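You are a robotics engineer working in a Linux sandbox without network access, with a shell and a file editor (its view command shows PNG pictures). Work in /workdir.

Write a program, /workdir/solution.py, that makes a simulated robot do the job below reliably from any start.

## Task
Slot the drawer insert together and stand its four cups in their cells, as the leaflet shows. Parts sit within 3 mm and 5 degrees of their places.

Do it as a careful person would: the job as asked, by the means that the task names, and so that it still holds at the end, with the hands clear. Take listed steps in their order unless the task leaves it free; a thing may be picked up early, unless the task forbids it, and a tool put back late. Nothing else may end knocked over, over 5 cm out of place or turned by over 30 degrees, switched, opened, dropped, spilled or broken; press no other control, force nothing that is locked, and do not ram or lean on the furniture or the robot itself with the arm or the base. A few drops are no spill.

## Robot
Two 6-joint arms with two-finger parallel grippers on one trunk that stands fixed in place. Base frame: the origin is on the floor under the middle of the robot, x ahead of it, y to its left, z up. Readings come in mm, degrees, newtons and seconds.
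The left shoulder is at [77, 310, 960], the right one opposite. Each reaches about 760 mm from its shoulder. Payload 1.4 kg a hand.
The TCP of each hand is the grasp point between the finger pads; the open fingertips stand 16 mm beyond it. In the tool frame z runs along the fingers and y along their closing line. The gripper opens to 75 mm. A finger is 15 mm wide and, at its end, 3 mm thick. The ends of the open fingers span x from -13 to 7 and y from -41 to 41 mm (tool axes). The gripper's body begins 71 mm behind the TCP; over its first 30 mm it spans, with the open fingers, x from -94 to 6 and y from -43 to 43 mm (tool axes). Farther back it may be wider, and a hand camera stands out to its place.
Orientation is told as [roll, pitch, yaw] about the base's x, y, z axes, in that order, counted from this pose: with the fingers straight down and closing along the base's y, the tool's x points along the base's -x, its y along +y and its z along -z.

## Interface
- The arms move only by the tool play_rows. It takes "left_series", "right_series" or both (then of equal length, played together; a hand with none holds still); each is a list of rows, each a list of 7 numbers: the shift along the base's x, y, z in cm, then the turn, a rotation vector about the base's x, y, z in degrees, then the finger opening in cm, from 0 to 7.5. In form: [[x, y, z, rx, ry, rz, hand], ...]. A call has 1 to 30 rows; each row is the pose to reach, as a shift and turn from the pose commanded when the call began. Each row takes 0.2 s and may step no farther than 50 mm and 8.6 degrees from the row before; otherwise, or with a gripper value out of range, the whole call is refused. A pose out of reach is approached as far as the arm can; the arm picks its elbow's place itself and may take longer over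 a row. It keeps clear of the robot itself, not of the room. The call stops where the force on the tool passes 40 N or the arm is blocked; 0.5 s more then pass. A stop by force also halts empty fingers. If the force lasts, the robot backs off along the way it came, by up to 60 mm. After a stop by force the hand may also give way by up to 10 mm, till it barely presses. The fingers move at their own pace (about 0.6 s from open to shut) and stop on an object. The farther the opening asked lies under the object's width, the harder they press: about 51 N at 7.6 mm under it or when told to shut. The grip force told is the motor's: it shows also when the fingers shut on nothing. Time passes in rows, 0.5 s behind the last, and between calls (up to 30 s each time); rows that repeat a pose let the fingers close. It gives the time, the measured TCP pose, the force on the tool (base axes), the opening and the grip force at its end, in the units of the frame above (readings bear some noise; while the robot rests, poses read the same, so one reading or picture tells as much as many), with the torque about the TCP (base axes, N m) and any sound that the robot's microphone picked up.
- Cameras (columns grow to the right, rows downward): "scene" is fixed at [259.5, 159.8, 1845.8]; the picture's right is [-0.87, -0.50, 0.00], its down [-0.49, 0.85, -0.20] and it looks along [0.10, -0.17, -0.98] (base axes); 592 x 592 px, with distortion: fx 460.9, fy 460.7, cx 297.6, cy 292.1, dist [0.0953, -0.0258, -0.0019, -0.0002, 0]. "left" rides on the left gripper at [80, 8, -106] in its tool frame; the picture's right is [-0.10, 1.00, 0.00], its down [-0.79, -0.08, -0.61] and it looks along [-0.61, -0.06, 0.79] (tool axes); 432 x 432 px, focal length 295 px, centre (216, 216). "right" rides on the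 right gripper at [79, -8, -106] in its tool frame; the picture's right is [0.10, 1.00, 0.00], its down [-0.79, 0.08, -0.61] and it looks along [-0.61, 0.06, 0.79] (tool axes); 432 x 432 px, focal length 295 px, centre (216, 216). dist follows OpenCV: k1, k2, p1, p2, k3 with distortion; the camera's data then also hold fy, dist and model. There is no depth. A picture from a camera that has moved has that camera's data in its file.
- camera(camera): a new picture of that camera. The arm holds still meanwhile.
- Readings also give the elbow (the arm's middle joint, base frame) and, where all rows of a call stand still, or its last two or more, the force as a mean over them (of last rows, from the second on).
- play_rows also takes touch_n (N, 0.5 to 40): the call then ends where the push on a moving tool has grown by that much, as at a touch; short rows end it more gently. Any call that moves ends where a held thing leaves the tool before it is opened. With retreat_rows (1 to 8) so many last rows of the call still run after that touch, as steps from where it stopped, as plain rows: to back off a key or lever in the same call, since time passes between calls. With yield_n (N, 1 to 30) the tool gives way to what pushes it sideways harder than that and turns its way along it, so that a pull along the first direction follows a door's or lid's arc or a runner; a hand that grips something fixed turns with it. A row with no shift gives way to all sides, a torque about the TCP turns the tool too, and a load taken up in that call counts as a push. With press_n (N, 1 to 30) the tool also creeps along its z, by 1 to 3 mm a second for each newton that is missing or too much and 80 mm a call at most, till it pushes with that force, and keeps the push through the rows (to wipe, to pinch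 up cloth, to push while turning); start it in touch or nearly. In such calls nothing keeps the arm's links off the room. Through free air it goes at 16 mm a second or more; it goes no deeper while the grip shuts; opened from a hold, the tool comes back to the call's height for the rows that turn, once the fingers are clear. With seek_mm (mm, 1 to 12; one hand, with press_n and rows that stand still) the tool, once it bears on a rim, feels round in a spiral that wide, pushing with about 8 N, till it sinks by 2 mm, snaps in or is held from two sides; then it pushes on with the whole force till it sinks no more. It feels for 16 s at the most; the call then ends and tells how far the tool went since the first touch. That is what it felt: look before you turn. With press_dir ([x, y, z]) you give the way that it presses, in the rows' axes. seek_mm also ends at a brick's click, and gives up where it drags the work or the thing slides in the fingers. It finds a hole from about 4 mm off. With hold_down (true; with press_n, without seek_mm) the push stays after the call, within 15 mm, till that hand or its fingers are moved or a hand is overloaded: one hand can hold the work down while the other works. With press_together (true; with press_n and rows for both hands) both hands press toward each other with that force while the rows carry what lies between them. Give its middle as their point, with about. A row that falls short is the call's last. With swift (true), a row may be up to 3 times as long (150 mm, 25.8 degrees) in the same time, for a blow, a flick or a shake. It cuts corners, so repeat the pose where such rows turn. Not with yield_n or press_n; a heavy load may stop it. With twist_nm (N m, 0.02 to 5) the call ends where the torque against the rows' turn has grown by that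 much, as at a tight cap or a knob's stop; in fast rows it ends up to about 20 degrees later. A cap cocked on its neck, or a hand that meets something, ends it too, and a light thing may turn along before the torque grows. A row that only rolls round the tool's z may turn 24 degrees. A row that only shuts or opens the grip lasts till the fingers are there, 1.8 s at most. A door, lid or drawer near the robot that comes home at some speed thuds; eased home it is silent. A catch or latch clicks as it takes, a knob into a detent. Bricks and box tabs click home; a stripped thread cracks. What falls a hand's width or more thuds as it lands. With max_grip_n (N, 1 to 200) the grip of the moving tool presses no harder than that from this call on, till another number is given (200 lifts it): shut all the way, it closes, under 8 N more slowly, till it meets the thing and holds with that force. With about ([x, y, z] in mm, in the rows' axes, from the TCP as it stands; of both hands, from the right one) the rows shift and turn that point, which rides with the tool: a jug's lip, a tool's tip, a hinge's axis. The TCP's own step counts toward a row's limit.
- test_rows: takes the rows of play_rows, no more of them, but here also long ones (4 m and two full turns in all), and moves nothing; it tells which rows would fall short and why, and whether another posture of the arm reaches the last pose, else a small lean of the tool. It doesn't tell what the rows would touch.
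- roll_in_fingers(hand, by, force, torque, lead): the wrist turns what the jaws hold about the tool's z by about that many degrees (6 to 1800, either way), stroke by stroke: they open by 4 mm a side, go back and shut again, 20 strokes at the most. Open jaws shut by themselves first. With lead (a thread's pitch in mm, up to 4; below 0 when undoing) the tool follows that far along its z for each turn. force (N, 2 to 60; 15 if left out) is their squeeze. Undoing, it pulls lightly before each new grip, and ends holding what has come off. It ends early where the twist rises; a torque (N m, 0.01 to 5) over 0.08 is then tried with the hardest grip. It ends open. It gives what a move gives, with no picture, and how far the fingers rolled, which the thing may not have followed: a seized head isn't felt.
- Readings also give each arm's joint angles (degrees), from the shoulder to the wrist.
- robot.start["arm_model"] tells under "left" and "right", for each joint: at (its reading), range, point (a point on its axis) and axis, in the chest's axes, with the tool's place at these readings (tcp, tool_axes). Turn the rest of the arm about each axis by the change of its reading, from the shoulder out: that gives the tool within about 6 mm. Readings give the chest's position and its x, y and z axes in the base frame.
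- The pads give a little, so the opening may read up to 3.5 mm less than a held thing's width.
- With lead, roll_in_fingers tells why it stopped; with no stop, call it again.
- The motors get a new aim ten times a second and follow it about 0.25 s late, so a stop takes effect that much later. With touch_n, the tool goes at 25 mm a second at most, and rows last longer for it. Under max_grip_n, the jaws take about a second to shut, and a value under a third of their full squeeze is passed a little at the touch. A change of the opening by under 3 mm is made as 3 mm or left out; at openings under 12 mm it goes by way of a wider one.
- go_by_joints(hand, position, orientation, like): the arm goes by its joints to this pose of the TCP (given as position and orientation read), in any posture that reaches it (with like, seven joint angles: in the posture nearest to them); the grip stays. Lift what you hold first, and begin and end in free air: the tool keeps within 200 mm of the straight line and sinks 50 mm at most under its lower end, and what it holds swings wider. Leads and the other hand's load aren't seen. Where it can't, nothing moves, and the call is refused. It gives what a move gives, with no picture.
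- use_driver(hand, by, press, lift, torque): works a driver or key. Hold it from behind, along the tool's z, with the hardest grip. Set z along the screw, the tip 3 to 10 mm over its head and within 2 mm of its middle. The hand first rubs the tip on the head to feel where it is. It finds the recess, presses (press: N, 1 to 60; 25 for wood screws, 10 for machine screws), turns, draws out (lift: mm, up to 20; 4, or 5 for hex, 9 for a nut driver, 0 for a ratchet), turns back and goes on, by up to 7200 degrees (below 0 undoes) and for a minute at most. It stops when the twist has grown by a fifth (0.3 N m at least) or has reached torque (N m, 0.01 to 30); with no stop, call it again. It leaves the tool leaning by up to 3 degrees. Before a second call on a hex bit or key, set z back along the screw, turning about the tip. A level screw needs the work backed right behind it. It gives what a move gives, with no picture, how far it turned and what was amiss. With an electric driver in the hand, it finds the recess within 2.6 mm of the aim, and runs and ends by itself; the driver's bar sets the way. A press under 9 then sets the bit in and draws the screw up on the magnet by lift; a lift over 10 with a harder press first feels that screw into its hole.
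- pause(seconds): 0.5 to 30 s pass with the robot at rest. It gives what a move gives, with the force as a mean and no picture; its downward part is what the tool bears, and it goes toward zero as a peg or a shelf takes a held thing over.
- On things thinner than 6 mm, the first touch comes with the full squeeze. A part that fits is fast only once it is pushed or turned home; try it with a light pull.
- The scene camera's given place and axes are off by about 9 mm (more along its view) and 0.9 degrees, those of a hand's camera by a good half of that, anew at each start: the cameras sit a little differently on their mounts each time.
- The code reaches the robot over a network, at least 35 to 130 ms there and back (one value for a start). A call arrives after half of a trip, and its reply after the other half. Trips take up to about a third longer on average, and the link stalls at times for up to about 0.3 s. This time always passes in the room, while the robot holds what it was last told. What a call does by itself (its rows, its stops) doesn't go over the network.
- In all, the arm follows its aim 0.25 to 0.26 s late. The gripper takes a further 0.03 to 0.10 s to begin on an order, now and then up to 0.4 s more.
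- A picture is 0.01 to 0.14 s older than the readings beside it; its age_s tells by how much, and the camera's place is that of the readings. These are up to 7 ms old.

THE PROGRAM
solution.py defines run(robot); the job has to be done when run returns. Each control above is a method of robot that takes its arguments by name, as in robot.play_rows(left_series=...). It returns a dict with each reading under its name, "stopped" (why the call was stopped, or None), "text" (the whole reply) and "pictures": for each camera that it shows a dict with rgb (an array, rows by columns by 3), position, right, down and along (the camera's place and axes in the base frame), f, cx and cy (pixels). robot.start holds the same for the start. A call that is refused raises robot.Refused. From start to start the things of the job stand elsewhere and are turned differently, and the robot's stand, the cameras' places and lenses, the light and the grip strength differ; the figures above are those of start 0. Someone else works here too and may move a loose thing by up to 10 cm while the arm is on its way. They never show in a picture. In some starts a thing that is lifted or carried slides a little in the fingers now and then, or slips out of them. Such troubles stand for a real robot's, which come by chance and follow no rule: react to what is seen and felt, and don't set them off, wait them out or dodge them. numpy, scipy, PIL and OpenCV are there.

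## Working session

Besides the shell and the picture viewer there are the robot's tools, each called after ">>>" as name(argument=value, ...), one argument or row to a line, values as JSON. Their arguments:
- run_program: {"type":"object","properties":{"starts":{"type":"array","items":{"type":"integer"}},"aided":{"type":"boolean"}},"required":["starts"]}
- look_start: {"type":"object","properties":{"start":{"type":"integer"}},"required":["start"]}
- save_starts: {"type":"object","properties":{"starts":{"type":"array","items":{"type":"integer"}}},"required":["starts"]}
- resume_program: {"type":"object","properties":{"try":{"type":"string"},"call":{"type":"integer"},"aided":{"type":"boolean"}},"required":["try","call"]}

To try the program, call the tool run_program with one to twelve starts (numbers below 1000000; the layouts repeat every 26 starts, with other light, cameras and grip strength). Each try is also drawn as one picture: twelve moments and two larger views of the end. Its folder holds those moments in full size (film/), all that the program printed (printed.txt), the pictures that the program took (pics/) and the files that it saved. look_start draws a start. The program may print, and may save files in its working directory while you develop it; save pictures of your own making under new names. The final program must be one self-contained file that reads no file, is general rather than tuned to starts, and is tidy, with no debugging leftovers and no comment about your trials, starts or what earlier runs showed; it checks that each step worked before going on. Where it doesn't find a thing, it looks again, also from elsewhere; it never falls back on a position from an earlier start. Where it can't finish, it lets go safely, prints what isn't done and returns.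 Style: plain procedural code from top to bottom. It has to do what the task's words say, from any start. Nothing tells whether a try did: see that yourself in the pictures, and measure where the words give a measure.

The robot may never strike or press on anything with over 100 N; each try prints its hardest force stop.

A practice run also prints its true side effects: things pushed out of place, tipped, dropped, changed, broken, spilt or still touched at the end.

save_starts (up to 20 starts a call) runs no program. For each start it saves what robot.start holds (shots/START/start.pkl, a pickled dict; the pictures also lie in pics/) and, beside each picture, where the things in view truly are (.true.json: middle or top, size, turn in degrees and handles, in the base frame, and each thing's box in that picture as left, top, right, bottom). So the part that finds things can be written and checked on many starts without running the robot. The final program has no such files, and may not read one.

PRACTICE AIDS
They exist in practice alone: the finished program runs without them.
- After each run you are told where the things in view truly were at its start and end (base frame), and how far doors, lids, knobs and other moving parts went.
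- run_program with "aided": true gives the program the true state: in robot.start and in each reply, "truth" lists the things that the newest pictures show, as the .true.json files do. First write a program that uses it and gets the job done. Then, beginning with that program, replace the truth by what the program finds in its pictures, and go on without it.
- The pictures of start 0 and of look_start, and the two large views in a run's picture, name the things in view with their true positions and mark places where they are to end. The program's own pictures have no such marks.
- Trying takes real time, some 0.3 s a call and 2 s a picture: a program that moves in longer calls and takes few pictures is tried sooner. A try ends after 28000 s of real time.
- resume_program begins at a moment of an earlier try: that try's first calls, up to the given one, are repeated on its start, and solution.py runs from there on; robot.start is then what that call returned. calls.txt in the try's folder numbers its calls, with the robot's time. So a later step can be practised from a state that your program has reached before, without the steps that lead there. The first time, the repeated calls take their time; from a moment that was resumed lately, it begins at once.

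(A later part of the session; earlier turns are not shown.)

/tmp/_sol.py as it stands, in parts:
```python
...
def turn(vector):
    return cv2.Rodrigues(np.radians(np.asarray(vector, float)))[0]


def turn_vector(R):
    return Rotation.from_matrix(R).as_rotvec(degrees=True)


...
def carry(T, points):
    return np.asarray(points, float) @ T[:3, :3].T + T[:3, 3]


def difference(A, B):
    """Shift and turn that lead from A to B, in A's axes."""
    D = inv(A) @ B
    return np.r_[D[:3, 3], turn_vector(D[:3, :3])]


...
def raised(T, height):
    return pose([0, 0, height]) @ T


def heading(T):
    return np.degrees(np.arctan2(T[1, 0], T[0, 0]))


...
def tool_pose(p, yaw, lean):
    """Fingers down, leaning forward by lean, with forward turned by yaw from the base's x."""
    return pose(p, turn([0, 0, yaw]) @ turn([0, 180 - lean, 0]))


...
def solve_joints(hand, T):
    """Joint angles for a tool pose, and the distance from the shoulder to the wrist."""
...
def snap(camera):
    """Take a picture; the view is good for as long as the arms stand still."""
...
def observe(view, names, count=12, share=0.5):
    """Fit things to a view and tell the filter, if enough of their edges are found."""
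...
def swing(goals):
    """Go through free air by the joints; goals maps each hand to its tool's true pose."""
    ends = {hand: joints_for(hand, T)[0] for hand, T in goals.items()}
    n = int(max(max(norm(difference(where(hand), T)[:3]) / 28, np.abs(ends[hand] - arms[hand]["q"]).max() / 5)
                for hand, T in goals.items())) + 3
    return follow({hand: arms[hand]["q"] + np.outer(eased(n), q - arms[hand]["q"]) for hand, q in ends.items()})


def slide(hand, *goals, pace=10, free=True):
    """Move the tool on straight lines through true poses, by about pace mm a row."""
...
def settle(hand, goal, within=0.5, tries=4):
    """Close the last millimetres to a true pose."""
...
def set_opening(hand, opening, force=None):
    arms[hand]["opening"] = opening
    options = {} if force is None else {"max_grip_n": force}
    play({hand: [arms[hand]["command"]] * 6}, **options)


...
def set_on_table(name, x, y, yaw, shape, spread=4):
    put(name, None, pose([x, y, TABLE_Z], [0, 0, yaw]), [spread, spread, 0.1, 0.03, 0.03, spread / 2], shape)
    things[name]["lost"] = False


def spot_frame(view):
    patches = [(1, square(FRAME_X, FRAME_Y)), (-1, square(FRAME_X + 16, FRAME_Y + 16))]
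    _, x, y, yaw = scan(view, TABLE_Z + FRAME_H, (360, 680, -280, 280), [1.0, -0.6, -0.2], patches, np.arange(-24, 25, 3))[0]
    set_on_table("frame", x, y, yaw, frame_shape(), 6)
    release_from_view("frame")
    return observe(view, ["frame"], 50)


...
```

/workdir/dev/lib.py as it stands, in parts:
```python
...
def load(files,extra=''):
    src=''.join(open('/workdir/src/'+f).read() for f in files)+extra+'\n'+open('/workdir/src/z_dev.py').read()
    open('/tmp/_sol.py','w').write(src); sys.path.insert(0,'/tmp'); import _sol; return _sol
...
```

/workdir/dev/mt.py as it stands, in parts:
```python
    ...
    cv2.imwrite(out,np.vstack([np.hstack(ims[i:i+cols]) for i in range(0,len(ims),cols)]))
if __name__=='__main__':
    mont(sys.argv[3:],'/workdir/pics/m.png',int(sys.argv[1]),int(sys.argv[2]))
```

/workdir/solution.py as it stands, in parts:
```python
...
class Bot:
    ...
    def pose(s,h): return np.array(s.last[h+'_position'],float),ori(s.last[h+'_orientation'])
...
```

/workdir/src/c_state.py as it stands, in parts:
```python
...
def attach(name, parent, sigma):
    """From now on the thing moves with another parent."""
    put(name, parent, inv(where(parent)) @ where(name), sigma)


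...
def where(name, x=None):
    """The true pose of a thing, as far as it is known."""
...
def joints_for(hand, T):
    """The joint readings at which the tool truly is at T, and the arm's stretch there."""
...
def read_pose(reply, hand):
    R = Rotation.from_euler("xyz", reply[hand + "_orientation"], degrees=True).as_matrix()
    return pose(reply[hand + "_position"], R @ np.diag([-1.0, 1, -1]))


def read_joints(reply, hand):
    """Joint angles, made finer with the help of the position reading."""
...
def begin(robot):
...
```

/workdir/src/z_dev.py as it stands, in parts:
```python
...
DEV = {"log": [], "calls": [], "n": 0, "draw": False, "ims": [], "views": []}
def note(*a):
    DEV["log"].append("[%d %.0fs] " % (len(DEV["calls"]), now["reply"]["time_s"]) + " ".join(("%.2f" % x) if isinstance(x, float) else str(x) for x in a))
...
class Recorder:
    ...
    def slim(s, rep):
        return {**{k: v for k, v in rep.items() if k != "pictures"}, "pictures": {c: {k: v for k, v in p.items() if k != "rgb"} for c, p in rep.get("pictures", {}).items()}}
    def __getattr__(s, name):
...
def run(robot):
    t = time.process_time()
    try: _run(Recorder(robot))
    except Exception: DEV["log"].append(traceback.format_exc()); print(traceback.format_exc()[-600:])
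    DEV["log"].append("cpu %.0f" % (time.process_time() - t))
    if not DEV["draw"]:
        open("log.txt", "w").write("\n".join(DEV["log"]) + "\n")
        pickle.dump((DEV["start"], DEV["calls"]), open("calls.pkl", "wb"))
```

View /workdir/pics/m.png

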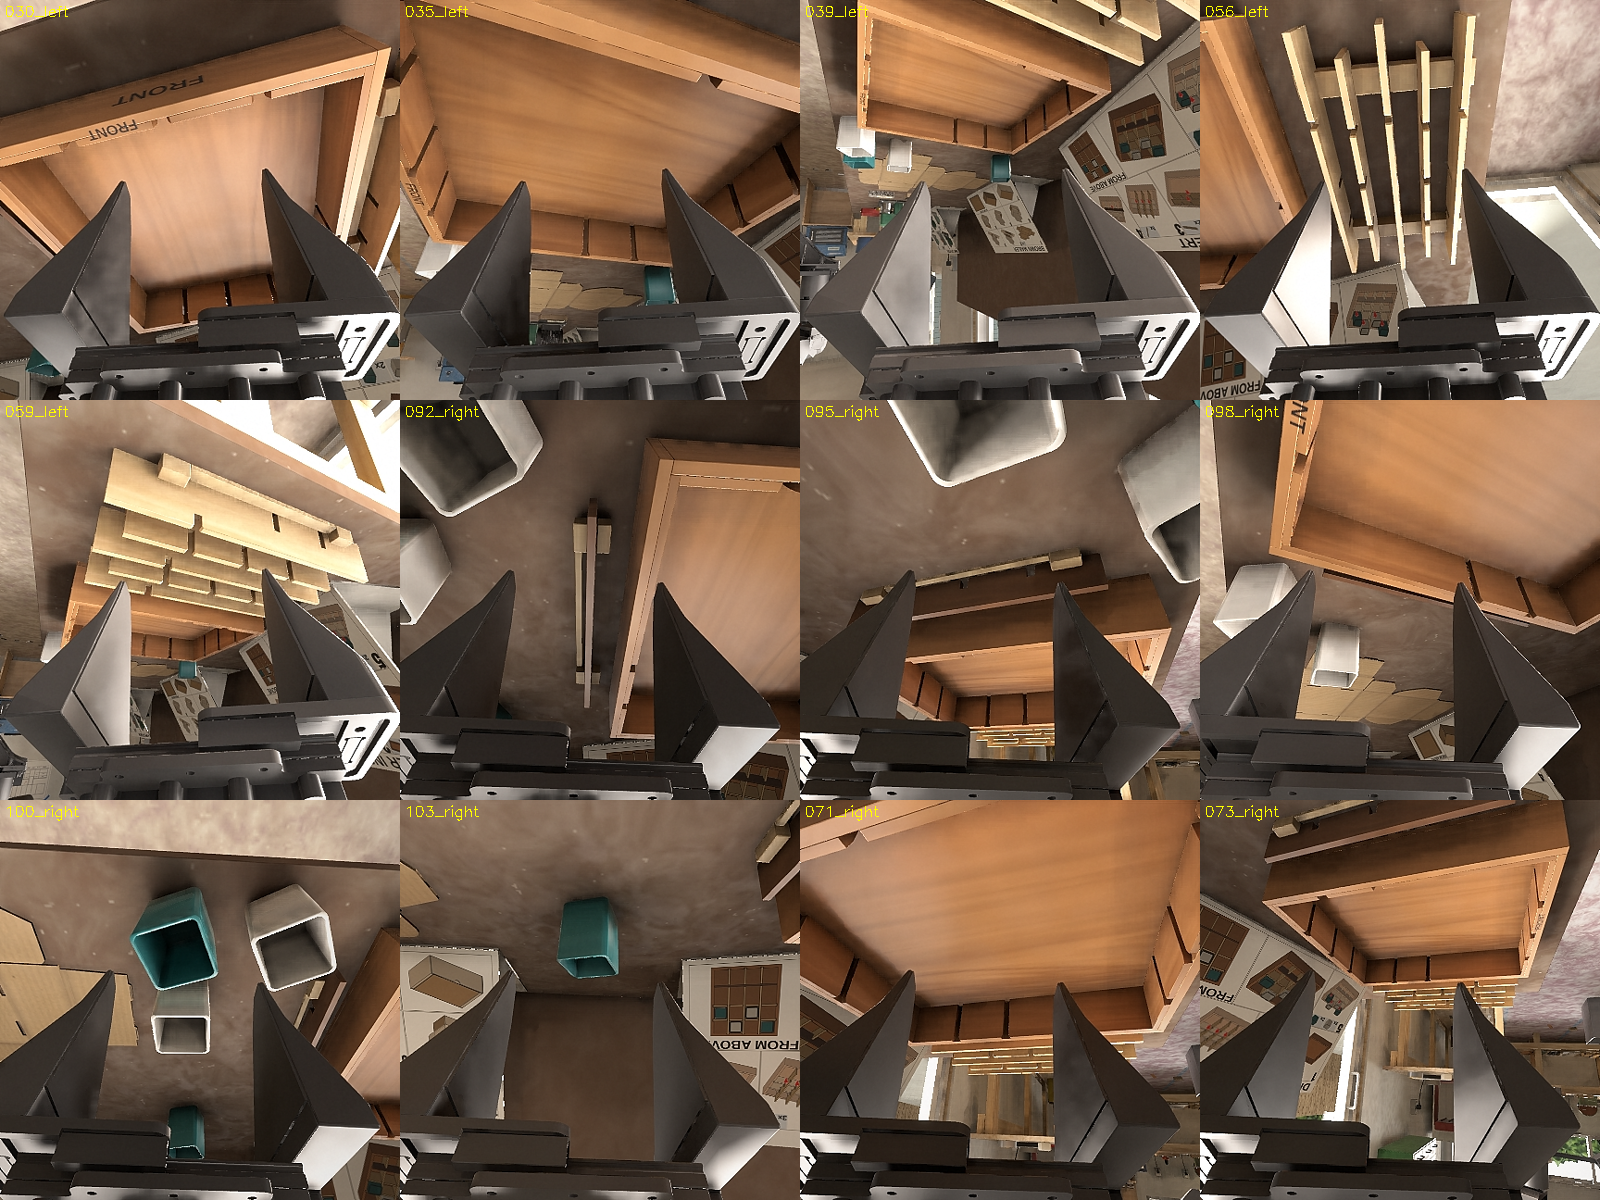

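```bash
cd /workdir; cat > dev/build.py <<'EOF'
"""build.py [final] [extra files...]: concatenate src into solution.py"""
import sys,glob,os,re
args=sys.argv[1:]; final='final' in args; extra=[a for a in args if a!='final']
files=[f for f in sorted(glob.glob('/workdir/src/[a-y]_*.py'))]
src=''.join(open(f).read() for f in files+extra)
if final:
    src=''.join(l for l in src.splitlines(True) if not l.rstrip().endswith('#DEV')).rstrip()+'\n'
else:
    src+='\n'+open('/workdir/src/z_dev.py').read()
open('/workdir/solution.py','w').write(src); compile(src,'solution.py','exec'); print(len(src.splitlines()),'lines')
EOF
cat > dev/replay.py <<'EOF'
"""replay.py run [solution]: rerun a try offline on its recorded replies, drawing the fits to /workdir/pics/r/"""
import sys,glob,pickle,cv2,os,shutil,importlib.util,numpy as np
class Done(BaseException): pass
def folder(k): return sorted(glob.glob(f'/workdir/runs/{int(k):03d}_*'))[0]
class Replay:
    Refused=RuntimeError
    def __init__(s,d,upto=10**9):
        s.d=d; start,s.calls=pickle.load(open(d+'/calls.pkl','rb')); s.i=0; s.upto=upto; s.start=s.fill(start,0)
    def fill(s,rep,i):
        rep=dict(rep); rep['pictures']={c:{**p,'rgb':cv2.imread(f'{s.d}/pics/{i:03d}_{c}.png')[...,::-1].copy()} for c,p in rep['pictures'].items()}; return rep
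    def __getattr__(s,name):
        def call(**kw):
            if s.i>=min(len(s.calls),s.upto): raise Done()
            n,k,rep=s.calls[s.i]; s.i+=1
            if n!=name or k.get('camera')!=kw.get('camera'): print('diverged at',s.i,n,name); raise Done()
            return s.fill(rep,s.i)
        return call
def module(path):
    spec=importlib.util.spec_from_file_location('sol',path); S=importlib.util.module_from_spec(spec); spec.loader.exec_module(S); return S
def replay(k,path=None,upto=10**9,draw=True):
    d=folder(k); S=module(path or d+'/solution.py'); S.DEV['draw']=draw; S.DEV['replay']=True
    try: S.run(Replay(d,upto))
    except Done: pass
    return S
def dump(S):
    shutil.rmtree('/workdir/pics/r',ignore_errors=True); os.makedirs('/workdir/pics/r')
    for j,(i,c,names,good,jpg) in enumerate(S.DEV['ims']):
        open(f'/workdir/pics/r/{i:03d}_{c}_{j}{"" if good else "_BAD"}.jpg','wb').write(jpg.tobytes())
if __name__=='__main__':
    S=replay(sys.argv[1],sys.argv[2] if len(sys.argv)>2 and sys.argv[2]!='-' else None,int(sys.argv[3]) if len(sys.argv)>3 else 10**9); dump(S)
    open('/workdir/pics/r/log.txt','w').write('\n'.join(S.DEV['log'])+'\n'); print(len(S.DEV['ims']),'fits')
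EOF
sed -i 's/    if not DEV\["draw"\]:/    if not DEV.get("replay"):/' src/z_dev.py
cat > dev/x1.py <<'EOF'
def view_pose(hand, target, yaw, lean, distance, ahead=20):
    sight = tool_pose((0, 0, 0), yaw, lean + ahead)[:3, 2]
    T = tool_pose(target - distance * sight, yaw, lean)
    return T @ pose([-80, -8 * SIDE[hand], 106])

def show(hand, goal, tag=""):
    d = where(hand)[:3, 3] - goal[:3, 3]
    note(tag, hand, "err", d, difference(goal, where(hand))[3:], "dq", arms[hand]["q"] - joints_for(hand, goal)[0], "F", np.array(now["reply"][hand + "_ft_force"]))

def run(robot):
    begin(robot)
    for h in HANDS:
        observe(snap(h), [h + " fingers"], 30, .55)
    spot_frame(snap("scene"))
    F = where("frame"); note("frame", F[:3, 3], heading(F))
    for h in HANDS:
        s = SIDE[h]
        for tgt, yaw, lean, dist in (([-60, 40 * s, 50], -45 * s, 25, 330), ([-130, 20 * s, 50], -10 * s, 5, 260), ([-140, 0, 50], -88 * s, 15, 230)):
            T = view_pose(h, carry(where("frame"), tgt), yaw, lean, dist)
            note("view", T[:3, 3], *solve_joints(h, T))
            swing({h: T}); show(h, T)
            observe(snap(h), ["frame"], 30)
            F = where("frame"); note("frame", F[:3, 3], heading(F))
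        if h == "left":
            swing({h: tool_pose((300, 330, 980), -20, 0)})
    h = "right"; s = -1
    F = where("frame")
    grip = lambda z: where("frame") @ tool_pose((-144, 0, z), -90 * s, 15)
    for d in ([0, 0, 90], [3, 0, 90], [3, 3, 90], [3, 3, 87], [0, 3, 87], [0, 0, 87], [0, 0, 90], [1, 0, 90], [1, 1, 90], [1, 1, 89], [0, 0, 90]):
        T = pose(np.add(d, [0, 0, -90])) @ grip(90)
        for k in range(3):
            slide(h, T, pace=6); show(h, T, str(d))
        a = where(h)[:3, 3] - where("frame")[:3, 3]
        observe(snap(h), ["frame"], 30)
        note("   vision moved it by", where(h)[:3, 3] - where("frame")[:3, 3] - a)
    note("band", arms[h]["band"])
    set_opening(h, 36)
    T = grip(44); slide(h, T); show(h, T); settle(h, T); show(h, T)
    observe(snap(h), ["frame"], 30); T = grip(44); show(h, T); settle(h, T)
    set_opening(h, 0); note("gap", arms[h]["gap"], now["reply"][h + "_gripper_force"]); show(h, T)
    home = where("frame")
    attach("frame", h, [2, 2, 2, 1, 1, 3])
    goal = pose([435, home[1, 3] + 10, TABLE_Z])
    T = goal @ inv(home) @ T
    slide(h, T, pace=6, free=False); show(h, T)
    observe(snap(h), ["frame"], 30); F = where("frame"); note("frame", F[:3, 3], heading(F), turn_vector(F[:3, :3]))
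    set_opening(h, 36)
    F = where("frame"); set_on_table("frame", F[0, 3], F[1, 3], heading(F), None)
    slide(h, raised(where(h), 70))
    observe(snap(h), ["frame"], 30); F = where("frame"); note("frame", F[:3, 3], heading(F))
    snap("scene")
EOF
python3 dev/build.py dev/x1.py
```

```text
889 lines
```

>>> run_program(
  starts=[0],
)

```text
start 0: the program ran to its end; ended at 108 s after 75 calls; force stops 0; side effects: none; picture: runs/006_start0/film.png
truly, at the start (base frame, mm): insert frame middle [520.0, 0.0, 768.0], turned -91.0 degrees; short divider middle [525.0, 279.0, 765.0], turned 0.0 degrees; short divider middle [525.0, 211.0, 765.0], turned 0.0 degrees; long divider middle [525.0, 313.0, 765.0], turned 0.0 degrees; long divider middle [525.0, 245.0, 765.0], turned 0.0 degrees; long divider middle [525.0, 177.0, 765.0], turned 0.0 degrees; walnut rest bar middle [525.0, -160.0, 757.0], turned 0.0 degrees; teal insert cup middle [720.0, -299.0, 773.0], turned -161.0 degrees; white insert cup middle [365.0, -224.0, 773.0], turned 28.0 degrees; white insert cup middle [454.0, -305.0, 773.0], turned -87.0 degrees; teal insert cup middle [371.0, -310.0, 773.0], turned -159.0 degrees; brown mailer left front ear middle [397.0, -478.0, 741.0], turned to -0.0 degrees (shut 90.0, open 0.0); brown mailer front wall middle [396.0, -600.0, 741.0], turned to 0.0 degrees (shut 90.0, open 0.0); brown mailer left outer wall middle [490.0, -469.0, 741.0], turned to 0.0 degrees (shut 90.0, open 0.0); brown mailer left wall top middle [490.0, -433.0, 741.0], turned to 0.0 degrees (shut 90.0, open 0.0); brown mailer left inner wall middle [490.0, -398.0, 741.0], turned to 0.0 degrees (shut 90.0, open 0.0)
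truly, at the end (base frame, mm): insert frame middle [436.0, 8.0, 768.0], turned -91.0 degrees; short divider middle [525.0, 279.0, 765.0], turned 0.0 degrees; short divider middle [525.0, 211.0, 765.0], turned 0.0 degrees; long divider middle [525.0, 313.0, 765.0], turned 0.0 degrees; long divider middle [525.0, 245.0, 765.0], turned 0.0 degrees; long divider middle [525.0, 177.0, 765.0], turned 0.0 degrees; walnut rest bar middle [525.0, -160.0, 757.0], turned 0.0 degrees; teal insert cup middle [720.0, -299.0, 773.0], turned -161.0 degrees; white insert cup middle [365.0, -224.0, 773.0], turned 28.0 degrees; white insert cup middle [454.0, -305.0, 773.0], turned -87.0 degrees; teal insert cup middle [371.0, -310.0, 773.0], turned -159.0 degrees
truly, parts that move: brown mailer left front ear turns from 90 (shut) to 0 (open) degrees: -0 at the start, -0 to -0 on the way, -0 at the end; brown mailer front wall turns from 90 (shut) to 0 (open) degrees: 0 at the start, 0 to 0 on the way, 0 at the end; brown mailer left outer wall turns from 90 (shut) to 0 (open) degrees: 0 at the start, 0 to 0 on the way, 0 at the end; brown mailer left wall top turns from 90 (shut) to 0 (open) degrees: 0 at the start, 0 to 0 on the way, 0 at the end; brown mailer left inner wall turns from 90 (shut) to 0 (open) degrees: 0 at the start, 0 to 0 on the way, 0 at the end
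```

```bash
cd /workdir; cat runs/006_start0/log.txt
```

```text
[1 0s]   fit left ['left fingers'] OK n 69 share 0.82 |u| 3.0
[2 0s]   fit right ['right fingers'] OK n 62 share 0.73 |u| 2.1
[3 0s]   fit scene ['frame'] OK n 165 share 0.87 |u| 1.0
[3 0s] frame [535.06  -7.6  740.  ] -0.97
[3 0s] view [388.03 109.81 961.09] [-28.82  10.55  98.12  47.2   -6.76  14.73] 382.62
[4 5s]  left err [ 1.04  1.81 -1.54] [ 0.01  0.23 -0.55] dq [ 0.38  0.27 -0.03  0.03 -0.11 -0.17] F [ 0.6 -0.9 -0.3]
[5 5s]   fit left ['frame'] OK n 153 share 0.90 |u| 2.7
[5 5s] frame [520.44  -2.   740.  ] -0.85
[5 5s] view [368.73  15.69 927.01] [-40.6   39.23  63.21  73.25   2.54 -30.51] 468.93
[6 9s]  left err [-0.35 -0.16  1.64] [ 0.09 -0.28  0.02] dq [-0.07 -0.37  0.22 -0.13  0.07 -0.04] F [ 1.5 -1.8  0.4]
[7 9s]   fit left ['frame'] OK n 132 share 0.87 |u| 2.1
[7 9s] frame [517.56  -2.48 740.  ] -0.61
[7 9s] view [368.62  25.93 896.72] [-41.55  29.81  84.82  54.91 -10.81  45.46] 420.17
[8 14s]  left err [-0.78  0.4  -1.23] [-0.01  0.36 -0.12] dq [-0.14  0.11  0.11  0.01  0.29 -0.21] F [ 0.1 -1.   0.3]
[9 14s]   fit left ['frame'] OK n 56 share 0.90 |u| 1.7
[9 14s] frame [516.6   -2.43 740.  ] -0.62
[10 18s] view [ 368.46 -118.18  961.09] [ 29.19   5.95 103.42  46.47   6.61 -14.39] 366.22
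[11 23s]  right err [-0.38 -1.92 -6.33] [-0.08  0.98  0.55] dq [-0.23  0.75  0.38 -0.11 -0.08  0.23] F [ 1.2  1.  -1.6]
[12 23s]   fit right ['frame'] OK n 151 share 0.85 |u| 2.2
[12 23s] frame [522.33   1.71 740.  ] -0.08
[12 23s] view [370.29 -13.88 927.02] [40.65 39.91 62.08 73.71 -2.55 30.55] 471.05
[13 26s]  right err [-0.06 -0.22  4.65] [-0.49 -0.17 -0.09] dq [-0.13 -0.46 -0.29  0.35  0.35 -0.24] F [-3.  -1.9 -1. ]
[14 26s]   fit right ['frame'] OK n 124 share 0.84 |u| 2.1
[14 26s] frame [523.76   4.4  740.  ] -0.15
[14 26s] view [374.82 -22.16 896.73] [ 41.38  31.44  82.3   55.83  10.84 -45.63] 426.67
[15 32s]  right err [0.61 0.71 1.29] [0.22 0.41 0.23] dq [ 0.18  0.32 -0.8   0.58 -0.48  0.38] F [2.7 0.6 0. ]
[16 32s]   fit right ['frame'] OK n 51 share 0.87 |u| 1.1
[16 32s] frame [523.37   4.27 740.  ] -0.20
[17 36s] [0, 0, 90] right err [0.41 0.38 3.01] [ 0.4  -0.55  0.18] dq [-0.07 -0.69  0.52 -0.5   0.12  0.24] F [-4.  -3.5 -0.3]
[18 37s] [0, 0, 90] right err [1.08 0.6  0.98] [ 0.18 -0.16 -0.11] dq [-0.03 -0.04 -0.15 -0.05 -0.   -0.1 ] F [-2.3 -2.8 -1. ]
[19 39s] [0, 0, 90] right err [0.62 0.4  0.9 ] [ 0.13 -0.13 -0.11] dq [-0.01 -0.08 -0.06 -0.04  0.   -0.09] F [ 0.8  0.7 -0.5]
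[20 39s]   fit right ['frame'] OK n 40 share 0.64 |u| 1.0
[20 39s]    vision moved it by [ 0.08 -1.69 -0.61]
[21 40s] [3, 0, 90] right err [-0.51 -0.29  0.39] [ 0.06 -0.03 -0.03] dq [ 0.02 -0.22  0.3  -0.15 -0.02  0.01] F [-1.9 -2.3 -1.2]
[22 42s] [3, 0, 90] right err [-0.45  0.23  0.37] [ 0.   -0.01 -0.06] dq [ 0.06 -0.09  0.06  0.   -0.01  0.01] F [ 0.1 -1.1 -0.9]
[23 43s] [3, 0, 90] right err [-0.36 -0.26 -1.47] [-0.13  0.17  0.03] dq [ 0.02  0.21 -0.02  0.02 -0.03  0.01] F [-1.4 -1.2 -1.2]
[24 43s]   fit right ['frame'] OK n 39 share 0.62 |u| 0.5
[24 43s]    vision moved it by [-0.31 -0.25 -0.  ]
[25 45s] [3, 3, 90] right err [1.4  1.03 1.15] [ 0.11 -0.08 -0.31] dq [-0.    0.14 -0.51  0.23 -0.02 -0.28] F [ 0.5 -0.2  0. ]
[26 46s] [3, 3, 90] right err [0.99 0.82 0.82] [ 0.13 -0.09  0.15] dq [-0.01  0.1  -0.36  0.1  -0.02  0.17] F [1.7 1.  0.4]
[27 48s] [3, 3, 90] right err [ 0.05 -0.31 -0.52] [ 0.06 -0.02 -0.08] dq [-0.02 -0.06  0.24 -0.23 -0.03 -0.09] F [2.1 1.6 0.1]
[28 48s]   fit right ['frame'] OK n 36 share 0.58 |u| 0.6
[28 48s]    vision moved it by [ 0.07 -0.55 -0.1 ]
[29 49s] [3, 3, 87] right err [-0.27 -0.65  0.78] [-0.11  0.21  0.11] dq [-0.02  0.02 -0.24  0.45 -0.07  0.05] F [-0.1 -0.1 -0.3]
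[30 51s] [3, 3, 87] right err [1.08 0.44 0.72] [ 0.21 -0.1   0.04] dq [-0.03 -0.01 -0.15 -0.06 -0.07  0.05] F [4.2 2.8 0.5]
[31 52s] [3, 3, 87] right err [-0.8  -0.67 -0.7 ] [-0.2   0.06  0.03] dq [-0.03  0.    0.16  0.04  0.11 -0.04] F [-0.4  0.1 -0.6]
[32 52s]   fit right ['frame'] OK n 38 share 0.62 |u| 0.4
[32 52s]    vision moved it by [-0.16  0.03  0.08]
[33 54s] [0, 3, 87] right err [-0.08  1.27  0.27] [-0.05 -0.04 -0.26] dq [ 0.12  0.13 -0.29  0.14  0.05 -0.15] F [ 2.3  2.  -1.3]
[34 56s] [0, 3, 87] right err [-1.09 -0.31 -0.3 ] [ 0.12 -0.11 -0.16] dq [ 0.08 -0.37  0.73 -0.55 -0.02 -0.04] F [-0.6 -0.6  0.1]
[35 57s] [0, 3, 87] right err [-0.61 -0.01  0.66] [ 0.08 -0.15 -0.12] dq [ 0.04 -0.31  0.4  -0.26  0.05 -0.05] F [-4.  -3.6 -0.9]
[36 57s]   fit right ['frame'] OK n 49 share 0.81 |u| 0.8
[36 57s]    vision moved it by [-0.46 -0.31 -0.22]
[37 59s] [0, 0, 87] right err [-1.17  1.13  0.5 ] [-0.09 -0.07 -0.05] dq [ 0.17 -0.06 -0.02  0.06  0.08  0.11] F [-0.6 -1.3 -0.7]
[38 60s] [0, 0, 87] right err [0.44 1.09 0.34] [ 0.22 -0.11 -0.11] dq [ 0.09 -0.02 -0.03 -0.21 -0.09  0.03] F [-1.3 -2.  -1. ]
[39 62s] [0, 0, 87] right err [0.76 0.77 0.35] [ 0.23 -0.12 -0.05] dq [ 0.03 -0.02 -0.03 -0.21 -0.09  0.03] F [ 0.4  0.  -1.1]
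[40 62s]   fit right ['frame'] OK n 41 share 0.66 |u| 1.2
[40 62s]    vision moved it by [ 1.14 -1.02 -0.12]
[41 63s] [0, 0, 90] right err [ 0.07 -0.39 -0.87] [-0.02  0.25 -0.01] dq [ 0.02  0.19 -0.13  0.14 -0.17 -0.02] F [-0.4 -1.  -0.6]
[42 65s] [0, 0, 90] right err [-0.12 -0.09 -0.91] [-0.16  0.04  0.04] dq [-0.03  0.18 -0.1   0.08  0.09 -0.01] F [2.4 2.  0.3]
[43 66s] [0, 0, 90] right err [-0.25  0.42 -0.12] [-0.1  -0.02 -0.04] dq [ 0.03  0.08 -0.1   0.08  0.08 -0.02] F [1.2 1.  0.7]
[44 66s]   fit right ['frame'] OK n 43 share 0.68 |u| 0.5
[44 66s]    vision moved it by [ 0.1  -0.48 -0.27]
[45 68s] [1, 0, 90] right err [-0.9  -0.29 -1.08] [-0.28  0.23  0.09] dq [ 0.04  0.24 -0.17  0.3   0.03  0.06] F [-2.1 -1.6 -0.5]
[46 69s] [1, 0, 90] right err [0.41 0.27 2.62] [ 0.17 -0.31  0.05] dq [-0.06 -0.4   0.08 -0.03  0.11  0.06] F [-1.7 -1.8 -1.7]
[47 71s] [1, 0, 90] right err [-0.65  0.12 -0.86] [-0.07  0.09  0.01] dq [ 0.08  0.08  0.06 -0.04 -0.03  0.06] F [-0.7 -0.9 -0.2]
[48 71s]   fit right ['frame'] OK n 40 share 0.64 |u| 0.7
[48 71s]    vision moved it by [ 0.46 -0.76 -0.17]
[49 72s] [1, 1, 90] right err [ 0.04 -1.31 -0.8 ] [-0.02  0.07  0.11] dq [-0.12 -0.05  0.28 -0.13 -0.02 -0.02] F [-3.3 -2.   0. ]
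[50 74s] [1, 1, 90] right err [0.74 0.5  0.62] [ 0.13 -0.11 -0.04] dq [-0.01 -0.01 -0.12 -0.04 -0.02 -0.02] F [-3.6 -4.  -0.9]
[51 75s] [1, 1, 90] right err [0.93 0.25 0.7 ] [ 0.15 -0.1  -0.  ] dq [-0.05 -0.02 -0.11 -0.03 -0.03 -0.02] F [-2.3 -2.6 -1.3]
[52 75s]   fit right ['frame'] OK n 41 share 0.67 |u| 0.4
[52 75s]    vision moved it by [ 0.28 -0.15  0.15]
[53 77s] [1, 1, 89] right err [-0.35 -0.96 -0.06] [-0.06  0.02  0.07] dq [-0.07 -0.13  0.25 -0.04  0.05 -0.02] F [-0.5  0.3 -0.7]
[54 78s] [1, 1, 89] right err [ 0.58  0.45 -0.31] [-0.05  0.11  0.  ] dq [ 0.01  0.29 -0.44  0.26 -0.04 -0.01] F [2.8 2.3 0.1]
[55 80s] [1, 1, 89] right err [ 0.34  0.39 -0.13] [-0.03  0.08 -0.01] dq [ 0.02  0.19 -0.31  0.19 -0.04 -0.01] F [ 2.4  0.8 -0.3]
[56 80s]   fit right ['frame'] OK n 40 share 0.65 |u| 0.2
[56 80s]    vision moved it by [-0.08 -0.06 -0.12]
[57 81s] [0, 0, 90] right err [0.34 0.16 0.24] [ 0.02  0.04 -0.02] dq [ 0.    0.07 -0.18  0.12 -0.05 -0.02] F [2.2 1.6 0. ]
[58 83s] [0, 0, 90] right err [-0.08  0.34  0.13] [-0.07  0.   -0.03] dq [ 0.02  0.07 -0.16  0.14  0.04 -0.02] F [2.  1.3 0.2]
[59 84s] [0, 0, 90] right err [-0.54 -0.26 -0.03] [ 0.01  0.03 -0.05] dq [ 0.04 -0.12  0.21 -0.09 -0.04 -0.02] F [ 0.4 -0.1 -0.1]
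[60 84s]   fit right ['frame'] OK n 48 share 0.77 |u| 0.6
[60 84s]    vision moved it by [-0.12 -0.31 -0.25]
[60 84s] band [[0.53 1.13 0.71 0.45 0.75 0.73]
 [0.47 1.82 0.6  0.76 0.47 0.84]]
[62 88s]  right err [-0.87  0.16  0.35] [ 0.07 -0.12  0.1 ] dq [ 0.07 -0.25  0.37 -0.28  0.02  0.2 ] F [ 0.3 -0.2 -0.2]
[64 91s]  right err [-0.24  0.26 -0.32] [-0.04  0.01 -0.18] dq [ 0.05  0.04  0.01 -0.03  0.01 -0.14] F [ 1.1  1.3 -0.1]
[65 91s]   fit right ['frame'] OK n 33 share 0.55 |u| 0.5
[65 91s]  right err [-0.48  0.15 -0.66] [-0.01 -0.01 -0.26] dq [ 0.07 -0.01  0.19 -0.19 -0.   -0.19] F [ 1.1  1.3 -0.1]
[69 98s] gap 11.80 51.00
[69 98s]  right err [-0.67  0.15  0.  ] [-0.13 -0.01 -0.04] dq [ 0.04 -0.02  0.02  0.07  0.09 -0.01] F [1.7 1.3 0.2]
[70 102s]  right err [ 3.16 -0.7   0.15] [-0.13 -0.11  0.34] dq [-0.53  0.26 -0.49  0.3   0.29 -0.18] F [3.6 1.9 0.2]
[71 102s]   fit right ['frame'] BAD n 23 share 0.68 |u| 0.7
[71 102s] frame [438.75  13.01 739.88] -0.36 [ 0.1   0.1  -0.36]
[74 107s]   fit right ['frame'] OK n 51 share 0.75 |u| 0.6
[74 107s] frame [438.32  14.52 740.  ] -0.34
cpu 3
```

```bash
cd /workdir; head -24 runs/005_start26/printed.txt | cut -c1-220; cat > dev/a1.py <<'EOF'
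import replay,sys,numpy as np,pickle
S=replay.module(replay.folder(sys.argv[1])+'/solution.py'); start,calls=pickle.load(open(replay.folder(sys.argv[1])+'/calls.pkl','rb'))
np.set_printoptions(precision=2,suppress=True,linewidth=220)
h=sys.argv[2]; cmd=S.read_pose(start,h); q=S.read_joints(start,h)
for i,(n,kw,rep) in enumerate(calls,1):
    q1=S.read_joints(rep,h)
    if n=='play_rows' and h+'_series' in kw:
        Ts=[S.pose(cmd[:3,3]+np.array(r[:3])*10,S.turn(r[3:6])@cmd[:3,:3]) for r in kw[h+'_series']]; cmd=Ts[-1]
        Q=[S.solve_joints(h,T)[0] for T in Ts]
        if int(sys.argv[3])<=i<=int(sys.argv[4]): print(i,len(Q),'moved',q1-q,'lag',Q[-2]-q1,'rest',Q[-1]-q1)
    elif int(sys.argv[3])<=i<=int(sys.argv[4]): print(i,n,q1-q)
    q=q1
EOF
cd dev; python3 a1.py 6 right 11 66
```

```text
 left t 2.8 p [475.2  99.8 902.3] err [-4.8 -0.2  2.3] qlag [-0.1   1.19 -1.39  0.35  1.3  -0.96] F [-6.1, 3.3, -1.2] gap 75.0
0.5 left t 3.6 p [477.8 102.4 903.2] err [-3.45 -1.45  4.82] qlag [ 0.09  1.61 -1.61  0.81  0.68  0.17] F [-7.8, 4.5, -1.9] gap 75.0
1 left t 4.4 p [479.9 103.5 901.5] err [-2.56 -4.21  4.72] qlag [ 0.29  1.23 -1.03  0.65  0.67  0.86] F [-9.0, 4.0, -1.7] gap 75.0
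1.5 left t 5.2 p [480.3 106.  899.8] err [-3.34 -5.58  4.58] qlag [ 0.45  1.16 -0.92  0.49  0.75  0.95] F [-8.4, 3.7, -1.9] gap 75.0
2 left t 5.9 p [480.9 110.2 899.1] err [-3.87 -5.27  5.42] qlag [ 0.46  1.69 -1.63  1.02  0.79  0.57] F [-7.7, 3.0, -2.1] gap 75.0
2.5 left t 6.7 p [482.8 114.1 896.9] err [-3.08 -5.27  4.72] qlag [ 0.36  1.46 -1.39  0.95  0.92  0.69] F [-8.8, 3.4, -1.7] gap 75.0
3 left t 7.5 p [484.5 117.  896.6] err [-2.44 -6.28  5.9 ] qlag [ 0.49  1.11 -0.53  0.28  0.74  0.85] F [-9.0, 3.5, -2.1] gap 75.0
3.2 left t 8.3 p [484.4 119.4 896.2] err [-2.96 -5.44  6.08] qlag [ 0.49  1.19 -0.6   0.15  0.56  0.82] F [-5.7, 1.9, 0.3] gap 75.0
3.4 left t 9.2 p [484.8 121.3 895.9] err [-2.97 -5.11  6.35] qlag [ 0.44  1.3  -0.74  0.23  0.61  0.81] F [-8.0, 2.9, -1.0] gap 75.0
3.6 left t 10.0 p [485.7 123.  894.5] err [-2.47 -4.98  5.52] qlag [ 0.34  1.18 -0.71  0.32  0.78  0.84] F [-5.4, 3.5, -1.0] gap 75.0
3 left t 10.8 p [485.6 122.  894.7] err [-1.34 -1.28  4.  ] qlag [ 0.14  0.65 -0.19 -0.14  0.24 -0.07] F [-2.6, 1.1, -0.3] gap 75.0
2 left t 11.7 p [485.  118.6 893.6] err [ 0.23  3.13 -0.08] qlag [-0.12 -0.41  0.69 -0.88 -0.57 -0.41] F [3.7, -2.1, 1.8] gap 75.0
1 left t 12.5 p [483.1 114.  889.3] err [ 0.64  6.29 -7.48] qlag [-0.45 -1.41  0.76 -0.9  -0.66 -0.63] F [9.0, -3.3, 1.8] gap 75.0
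0 left t 13.3 p [480.9 106.1 889.6] err [  0.9   6.1 -10.4] qlag [-0.49 -1.78  0.76 -0.75 -0.49 -0.68] F [8.2, -2.8, 1.4] gap 75.0
-1 left t 14.3 p [478.   97.1 892.7] err [  0.61   4.75 -10.65] qlag [-0.26 -1.9   0.93 -0.88 -0.69 -0.58] F [8.7, -2.9, 0.7] gap 75.0
-2 left t 15.1 p [474.2  90.5 895.9] err [ -0.42   5.74 -10.91] qlag [-0.35 -1.58  0.38 -0.72 -0.58 -0.51] F [7.5, -3.4, 1.1] gap 75.0
-3 left t 15.9 p [473.3  83.4 899.6] err [  1.6    6.15 -10.79] qlag [-0.46 -2.13  1.35 -1.34 -0.68 -0.62] F [8.3, -3.1, 1.0] gap 75.0
-3.2 left t 16.7 p [471.8  81.  899.4] err [  0.7    5.24 -11.72] qlag [-0.34 -1.83  0.63 -0.7  -0.66 -0.39] F [8.1, -3.7, 1.2] gap 75.0
-3.4 left t 17.5 p [471.5  78.7 900.7] err [  1.01   4.43 -11.16] qlag [-0.27 -1.78  0.65 -0.6  -0.68 -0.31] F [8.6, -4.6, 0.7] gap 75.0
-3.5 left t 18.3 p [471.4  78.6 900.8] err [  1.22   5.07 -11.43] qlag [-0.3  -1.87  0.75 -0.72 -0.79 -0.44] F [7.3, -3.8, 0.5] gap 75.0
-3.6 left t 19.1 p [471.   77.6 902.2] err [  1.13   4.82 -10.4 ] qlag [-0.28 -1.73  0.74 -0.75 -0.8  -0.27] F [8.3, -3.4, 0.2] gap 75.0
0 left t 20.1 p [478.4  94.4 905.9] err [-1.6 -5.6  5.9] qlag [ 0.38  1.38 -1.1   1.08  0.71  0.8 ] F [-8.8, 4.3, -2.3] gap 75.0
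 left t 21.7 p [403.5   0.8 905.4] err [3.5 0.8 5.4] qlag [-0.1   0.83 -0.09  0.48 -0.55 -0.61] F [-9.1, 7.6, -1.6] gap 75.0
 left t 23.4 p [398.    2.2 850.9] err [-2.   2.2 -9.1] qlag [-0.39 -1.43  0.36 -0.59  0.74  0.74] F [7.3, -5.6, 0.4] gap 75.0Traceback (most recent call last):
  File "/workdir/dev/a1.py", line 6, in <module>
    q1=S.read_joints(rep,h)
  File "/workdir/runs/006_start0/solution.py", line 336, in read_joints
    told = np.delete(reply[hand + "_joint angles"], 2)
                     ~~~~~^^^^^^^^^^^^^^^^^^^^^^^^
KeyError: 'right_joint angles'
```

```bash
cd /workdir/dev; sed -i 's/^    q1=S.read_joints(rep,h)/    start={**start,**rep}; q1=S.read_joints(start,h)/' a1.py; python3 a1.py 6 right 11 66; python3 - <<'EOF'
import pickle
s,c=pickle.load(open('/workdir/runs/006_start0/calls.pkl','rb'))
print(c[20][2]['text']); print(c[23][2]['text']); print(c[20][2].keys())
EOF
```

```text
11 19 moved [ 66.05   1.17  12.73 -37.35   7.28  22.1 ] lag [ 0.4   0.55  0.41 -0.64  0.67  0.46] rest [ 0.03 -0.92 -0.49  0.11 -0.03 -0.26]
12 camera [0. 0. 0. 0. 0. 0.]
13 14 moved [ 11.17  34.62 -44.31  31.27  -8.97  42.71] lag [ 0.45  1.15 -0.94  0.58 -0.75  0.76] rest [ 0.08  0.05 -0.13 -0.15 -0.06  0.11]
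14 camera [0. 0. 0. 0. 0. 0.]
15 21 moved [  0.6   -8.31  20.11 -17.48  13.3  -76.2 ] lag [ 0.34 -1.83  1.05 -0.91  0.92 -0.94] rest [-0.05 -0.58  0.26 -0.23  0.21 -0.25]
16 camera [0. 0. 0. 0. 0. 0.]
17 17 moved [  2.06   7.51   2.79 -11.52   0.48   0.49] lag [ 0.46  1.5   0.31 -0.35  0.66  0.41] rest [ 0.1   0.2  -0.59  0.38 -0.11 -0.35]
18 4 moved [ 0.03  0.66 -0.67  0.46 -0.19 -0.39] lag [ 0.49  1.22 -0.82  0.71 -0.66 -0.67] rest [ 0.08 -0.24 -0.18  0.09  0.03 -0.06]
19 4 moved [ 0.02 -0.04  0.09  0.01  0.01  0.  ] lag [ 0.51  1.3   0.37  0.75 -0.01  0.5 ] rest [ 0.07 -0.18 -0.19  0.1  -0.01 -0.04]
20 camera [0. 0. 0. 0. 0. 0.]
21 4 moved [-0.03  0.46 -0.78  0.39 -0.11 -0.  ] lag [-0.39  1.51 -1.14  0.87 -0.62 -0.09] rest [ 0.04 -0.01 -0.54  0.21  0.04 -0.09]
22 4 moved [ 0.04  0.14 -0.23  0.15  0.01 -0.  ] lag [-0.01  1.59 -1.2   0.87  0.03 -0.09] rest [-0.01 -0.03 -0.45  0.14  0.03 -0.09]
23 4 moved [-0.06  0.3  -0.08  0.02 -0.02 -0.  ] lag [-0.39  1.39 -1.18  0.12  0.05 -0.09] rest [ 0.06 -0.28 -0.4   0.12  0.05 -0.09]
24 camera [0. 0. 0. 0. 0. 0.]
25 4 moved [ 0.22  0.4  -1.27  0.43  0.01  0.01] lag [ 0.52  1.24 -0.69  0.61  0.03  0.79] rest [ 0.07 -0.32  0.09 -0.12  0.03  0.2 ]
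26 4 moved [-0.01 -0.04  0.15 -0.13 -0.    0.5 ] lag [ 0.08 -1.84  0.73 -0.68  0.04  0.58] rest [ 0.08 -0.35  0.2  -0.09  0.04 -0.15]
27 4 moved [-0.   -0.16  0.6  -0.32 -0.   -0.3 ] lag [ 0.08 -1.78  0.5  -0.46  0.04 -0.53] rest [ 0.08 -0.24 -0.21  0.19  0.04  0.09]
28 camera [0. 0. 0. 0. 0. 0.]
29 4 moved [ 0.04  0.28 -0.1   0.01  0.02  0.1 ] lag [ 0.54  1.21  0.73 -0.91  0.72  0.51] rest [ 0.08 -0.3   0.14 -0.38  0.09 -0.04]
30 4 moved [-0.02 -0.03  0.09 -0.49 -0.01  0.  ] lag [ 0.11 -0.28  0.88 -0.87  0.79 -0.59] rest [ 0.11 -0.28  0.17 -0.12  0.12 -0.06]
31 4 moved [ 0.    0.01  0.31  0.11  0.2  -0.1 ] lag [ 0.57 -0.29  0.72  0.56  0.67 -0.54] rest [ 0.1  -0.29 -0.07 -0.18 -0.04  0.01]
32 camera [0. 0. 0. 0. 0. 0.]
33 4 moved [ 0.36 -0.39  0.5  -0.41 -0.12  0.2 ] lag [ 0.48 -1.91  1.   -1.04 -0.64  0.64] rest [-0.   -0.42  0.3  -0.32  0.    0.11]
34 4 moved [-0.04 -0.5   1.02 -0.68 -0.08  0.11] lag [-0.47 -1.54  0.27 -0.5  -0.61  0.68] rest [-0.04  0.02 -0.58  0.3   0.05  0.09]
35 4 moved [-0.06  0.06 -0.33  0.29  0.08 -0.  ] lag [-0.49  1.53 -1.09  0.82 -0.03  0.73] rest [-0.02  0.15 -0.61  0.29 -0.03  0.12]
36 camera [0. 0. 0. 0. 0. 0.]
37 4 moved [-0.24 -0.03  0.03  0.29 -0.08 -0.1 ] lag [-0.53  0.05  0.29  0.74 -0.68 -0.65] rest [-0.04  0.05 -0.39  0.08 -0.05 -0.01]
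38 4 moved [-0.11  0.03 -0.   -0.26 -0.2  -0.1 ] lag [-0.59  1.55 -0.37 -0.3  -0.56 -0.66] rest [-0.08  0.02 -0.37  0.32  0.11  0.02]
39 4 moved [-0.08  0.   -0.   -0.    0.01  0.  ] lag [-0.6   0.03 -0.37  0.95  0.75  0.  ] rest [-0.07  0.03 -0.37  0.43  0.14  0.  ]
40 camera [0. 0. 0. 0. 0. 0.]
41 4 moved [ 0.16 -0.03 -0.42  0.94 -0.01 -0.01] lag [ 0.44 -1.74 -0.97  0.82  0.92  0.06] rest [-0.1  -0.19 -0.28  0.2   0.26  0.06]
42 4 moved [-0.08 -0.01  0.04 -0.06  0.31  0.01] lag [-0.02 -1.92  0.39 -0.37  0.78  0.05] rest [-0.02 -0.27 -0.24  0.19  0.04  0.05]
43 4 moved [ 0.07 -0.11 -0.   -0.   -0.01 -0.  ] lag [-0.12 -1.99  0.49 -0.45 -0.64  0.05] rest [-0.12 -0.26 -0.18  0.15  0.03  0.05]
44 camera [0. 0. 0. 0. 0. 0.]
45 4 moved [-0.01  0.33 -0.4   0.39 -0.11 -0.  ] lag [-0.64  1.31 -0.81  0.51 -0.65 -0.72] rest [-0.12 -0.46 -0.08 -0.12  0.06 -0.02]
46 4 moved [-0.21 -0.63  0.26 -0.32  0.1  -0.  ] lag [-0.47 -1.59  0.41 -0.43 -0.06 -0.78] rest [ 0.07  0.06 -0.24  0.05 -0.06 -0.05]
47 4 moved [ 0.16  0.48 -0.02 -0.01 -0.18  0.  ] lag [ 0.34  1.23 -0.87  0.08 -0.58 -0.84] rest [-0.12 -0.22 -0.26  0.08  0.13 -0.08]
48 camera [0. 0. 0. 0. 0. 0.]
49 4 moved [ 0.01  0.02 -0.08  0.01  0.    0.  ] lag [ 0.46  1.28 -1.15  0.64  0.12 -0.04] rest [ 0.05 -0.13 -0.51  0.18  0.12 -0.04]
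50 4 moved [ 0.11  0.04 -0.39  0.09  0.   -0.  ] lag [ 0.47  1.29 -1.04  0.68  0.11 -0.04] rest [ 0.   -0.15 -0.26  0.15  0.11 -0.04]
51 4 moved [-0.04 -0.01  0.    0.01 -0.01 -0.  ] lag [ 0.04 -0.13  0.52  0.72  0.13 -0.04] rest [ 0.04 -0.13 -0.2   0.16  0.13 -0.04]
52 camera [0. 0. 0. 0. 0. 0.]
53 4 moved [ 0.01 -0.03  0.48 -0.2   0.1   0.  ] lag [ 0.54  1.42  0.28 -0.39  0.72 -0.04] rest [ 0.07 -0.02 -0.5   0.18  0.04 -0.04]
54 4 moved [ 0.08  0.43 -0.68  0.3  -0.11 -0.  ] lag [ 0.53  1.13 -0.6   0.45 -0.52 -0.04] rest [ 0.03 -0.38  0.06 -0.1   0.13 -0.04]
55 4 moved [ 0.01 -0.1   0.13 -0.07  0.01  0.  ] lag [ 0.01 -1.79  0.59 -0.58  0.76 -0.05] rest [ 0.01 -0.42  0.15 -0.16  0.14 -0.05]
56 camera [0. 0. 0. 0. 0. 0.]
57 4 moved [-0.03 -0.52  0.57 -0.12 -0.01 -0.  ] lag [ 0.03 -1.86  0.76 -0.71  0.81 -0.03] rest [ 0.03 -0.41  0.17 -0.19  0.17 -0.03]
58 4 moved [0.02 0.   0.02 0.02 0.11 0.  ] lag [ 0.01 -1.94  0.93 -0.85  0.75 -0.04] rest [ 0.01 -0.44  0.24 -0.27  0.08 -0.04]
59 4 moved [ 0.01 -0.19  0.38 -0.23 -0.09 -0.  ] lag [-0.01 -1.82  0.71 -0.76 -0.47 -0.04] rest [-0.01 -0.29 -0.05 -0.11  0.16 -0.04]
60 camera [0. 0. 0. 0. 0. 0.]
61 6 moved [-0.11  0.   -0.   -0.    0.1  -0.  ] lag [ 0.1  -0.29 -0.05 -0.11  0.07 -0.03] rest [ 0.1  -0.29 -0.05 -0.11  0.07 -0.03]
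62 8 moved [ 0.17  4.09  3.99 -8.21 -0.11  0.3 ] lag [ 0.48  1.38  0.29 -0.49 -0.51  0.54] rest [-0.02 -0.1  -0.36  0.12  0.1  -0.24]
63 4 moved [-0.02 -0.    0.01  0.01 -0.01 -0.4 ] lag [-0.52  1.5  -0.98  0.72  0.1  -0.63] rest [-0.04 -0.03 -0.43  0.18  0.1   0.06]
64 4 moved [ 0.    0.29 -0.36  0.24  0.    0.01] lag [-0.57  1.47 -0.99  0.75  0.1   0.68] rest [-0.07 -0.2  -0.25  0.08  0.1   0.09]
65 camera [0. 0. 0. 0. 0. 0.]
66 4 moved [-0.13  0.   -0.35  0.35  0.03  0.2 ] lag [-0.51 -0.17 -0.83  0.59  0.09  0.67] rest [ 0.02 -0.17 -0.08 -0.1   0.09  0.02]
time_s: 40.3
left_position: [303.7, 327.2, 983.2]
left_orientation: [0.9, -3.5, -20.6]
left_ft_force: [-1.5, -1.1, 0.0]
left_moment: [0.0, 0.01, 0.0]
left_finger_gap: 75.0
left_gripper_force: 0.2
left_joint angles: [-2.7, -0.4, 0.0, 103.8, 73.1, 89.4, -23.3]
left_elbow: [78.1, 301.0, 1223.9]
right_position: [381.3, 0.3, 830.7]
right_orientation: [1.3, -13.9, 91.2]
right_ft_force: [-1.9, -2.3, -1.2]
right_moment: [0.0, -0.01, -0.02]
right_finger_gap: 75.0
right_gripper_force: 0.0
right_joint angles: [43.0, 41.6, 0.0, 81.0, 49.0, 78.8, -47.5]
right_elbow: [202.9, -167.1, 1157.0]
right joints allow a turn about the tool's z of: [170.0, -70.0]
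chest position: [-0.1, 0.0, 959.9]
chest axes: [[1.0, 0.0, 0.0], [0.0, 1.0, 0.0], [0.0, 0.0, 1.0]]
taken
dict_keys(['stopped', 'text', 'time_s', 'left_position', 'left_orientation', 'left_ft_force', 'left_moment', 'left_finger_gap', 'left_gripper_force', 'left_joint angles', 'left_elbow', 'right_position', 'right_orientation', 'right_ft_force', 'right_moment', 'right_finger_gap', 'right_gripper_force', 'right_joint angles', 'right_elbow', "right joints allow a turn about the tool's z of", 'chest position', 'chest axes', 'pictures'])
```

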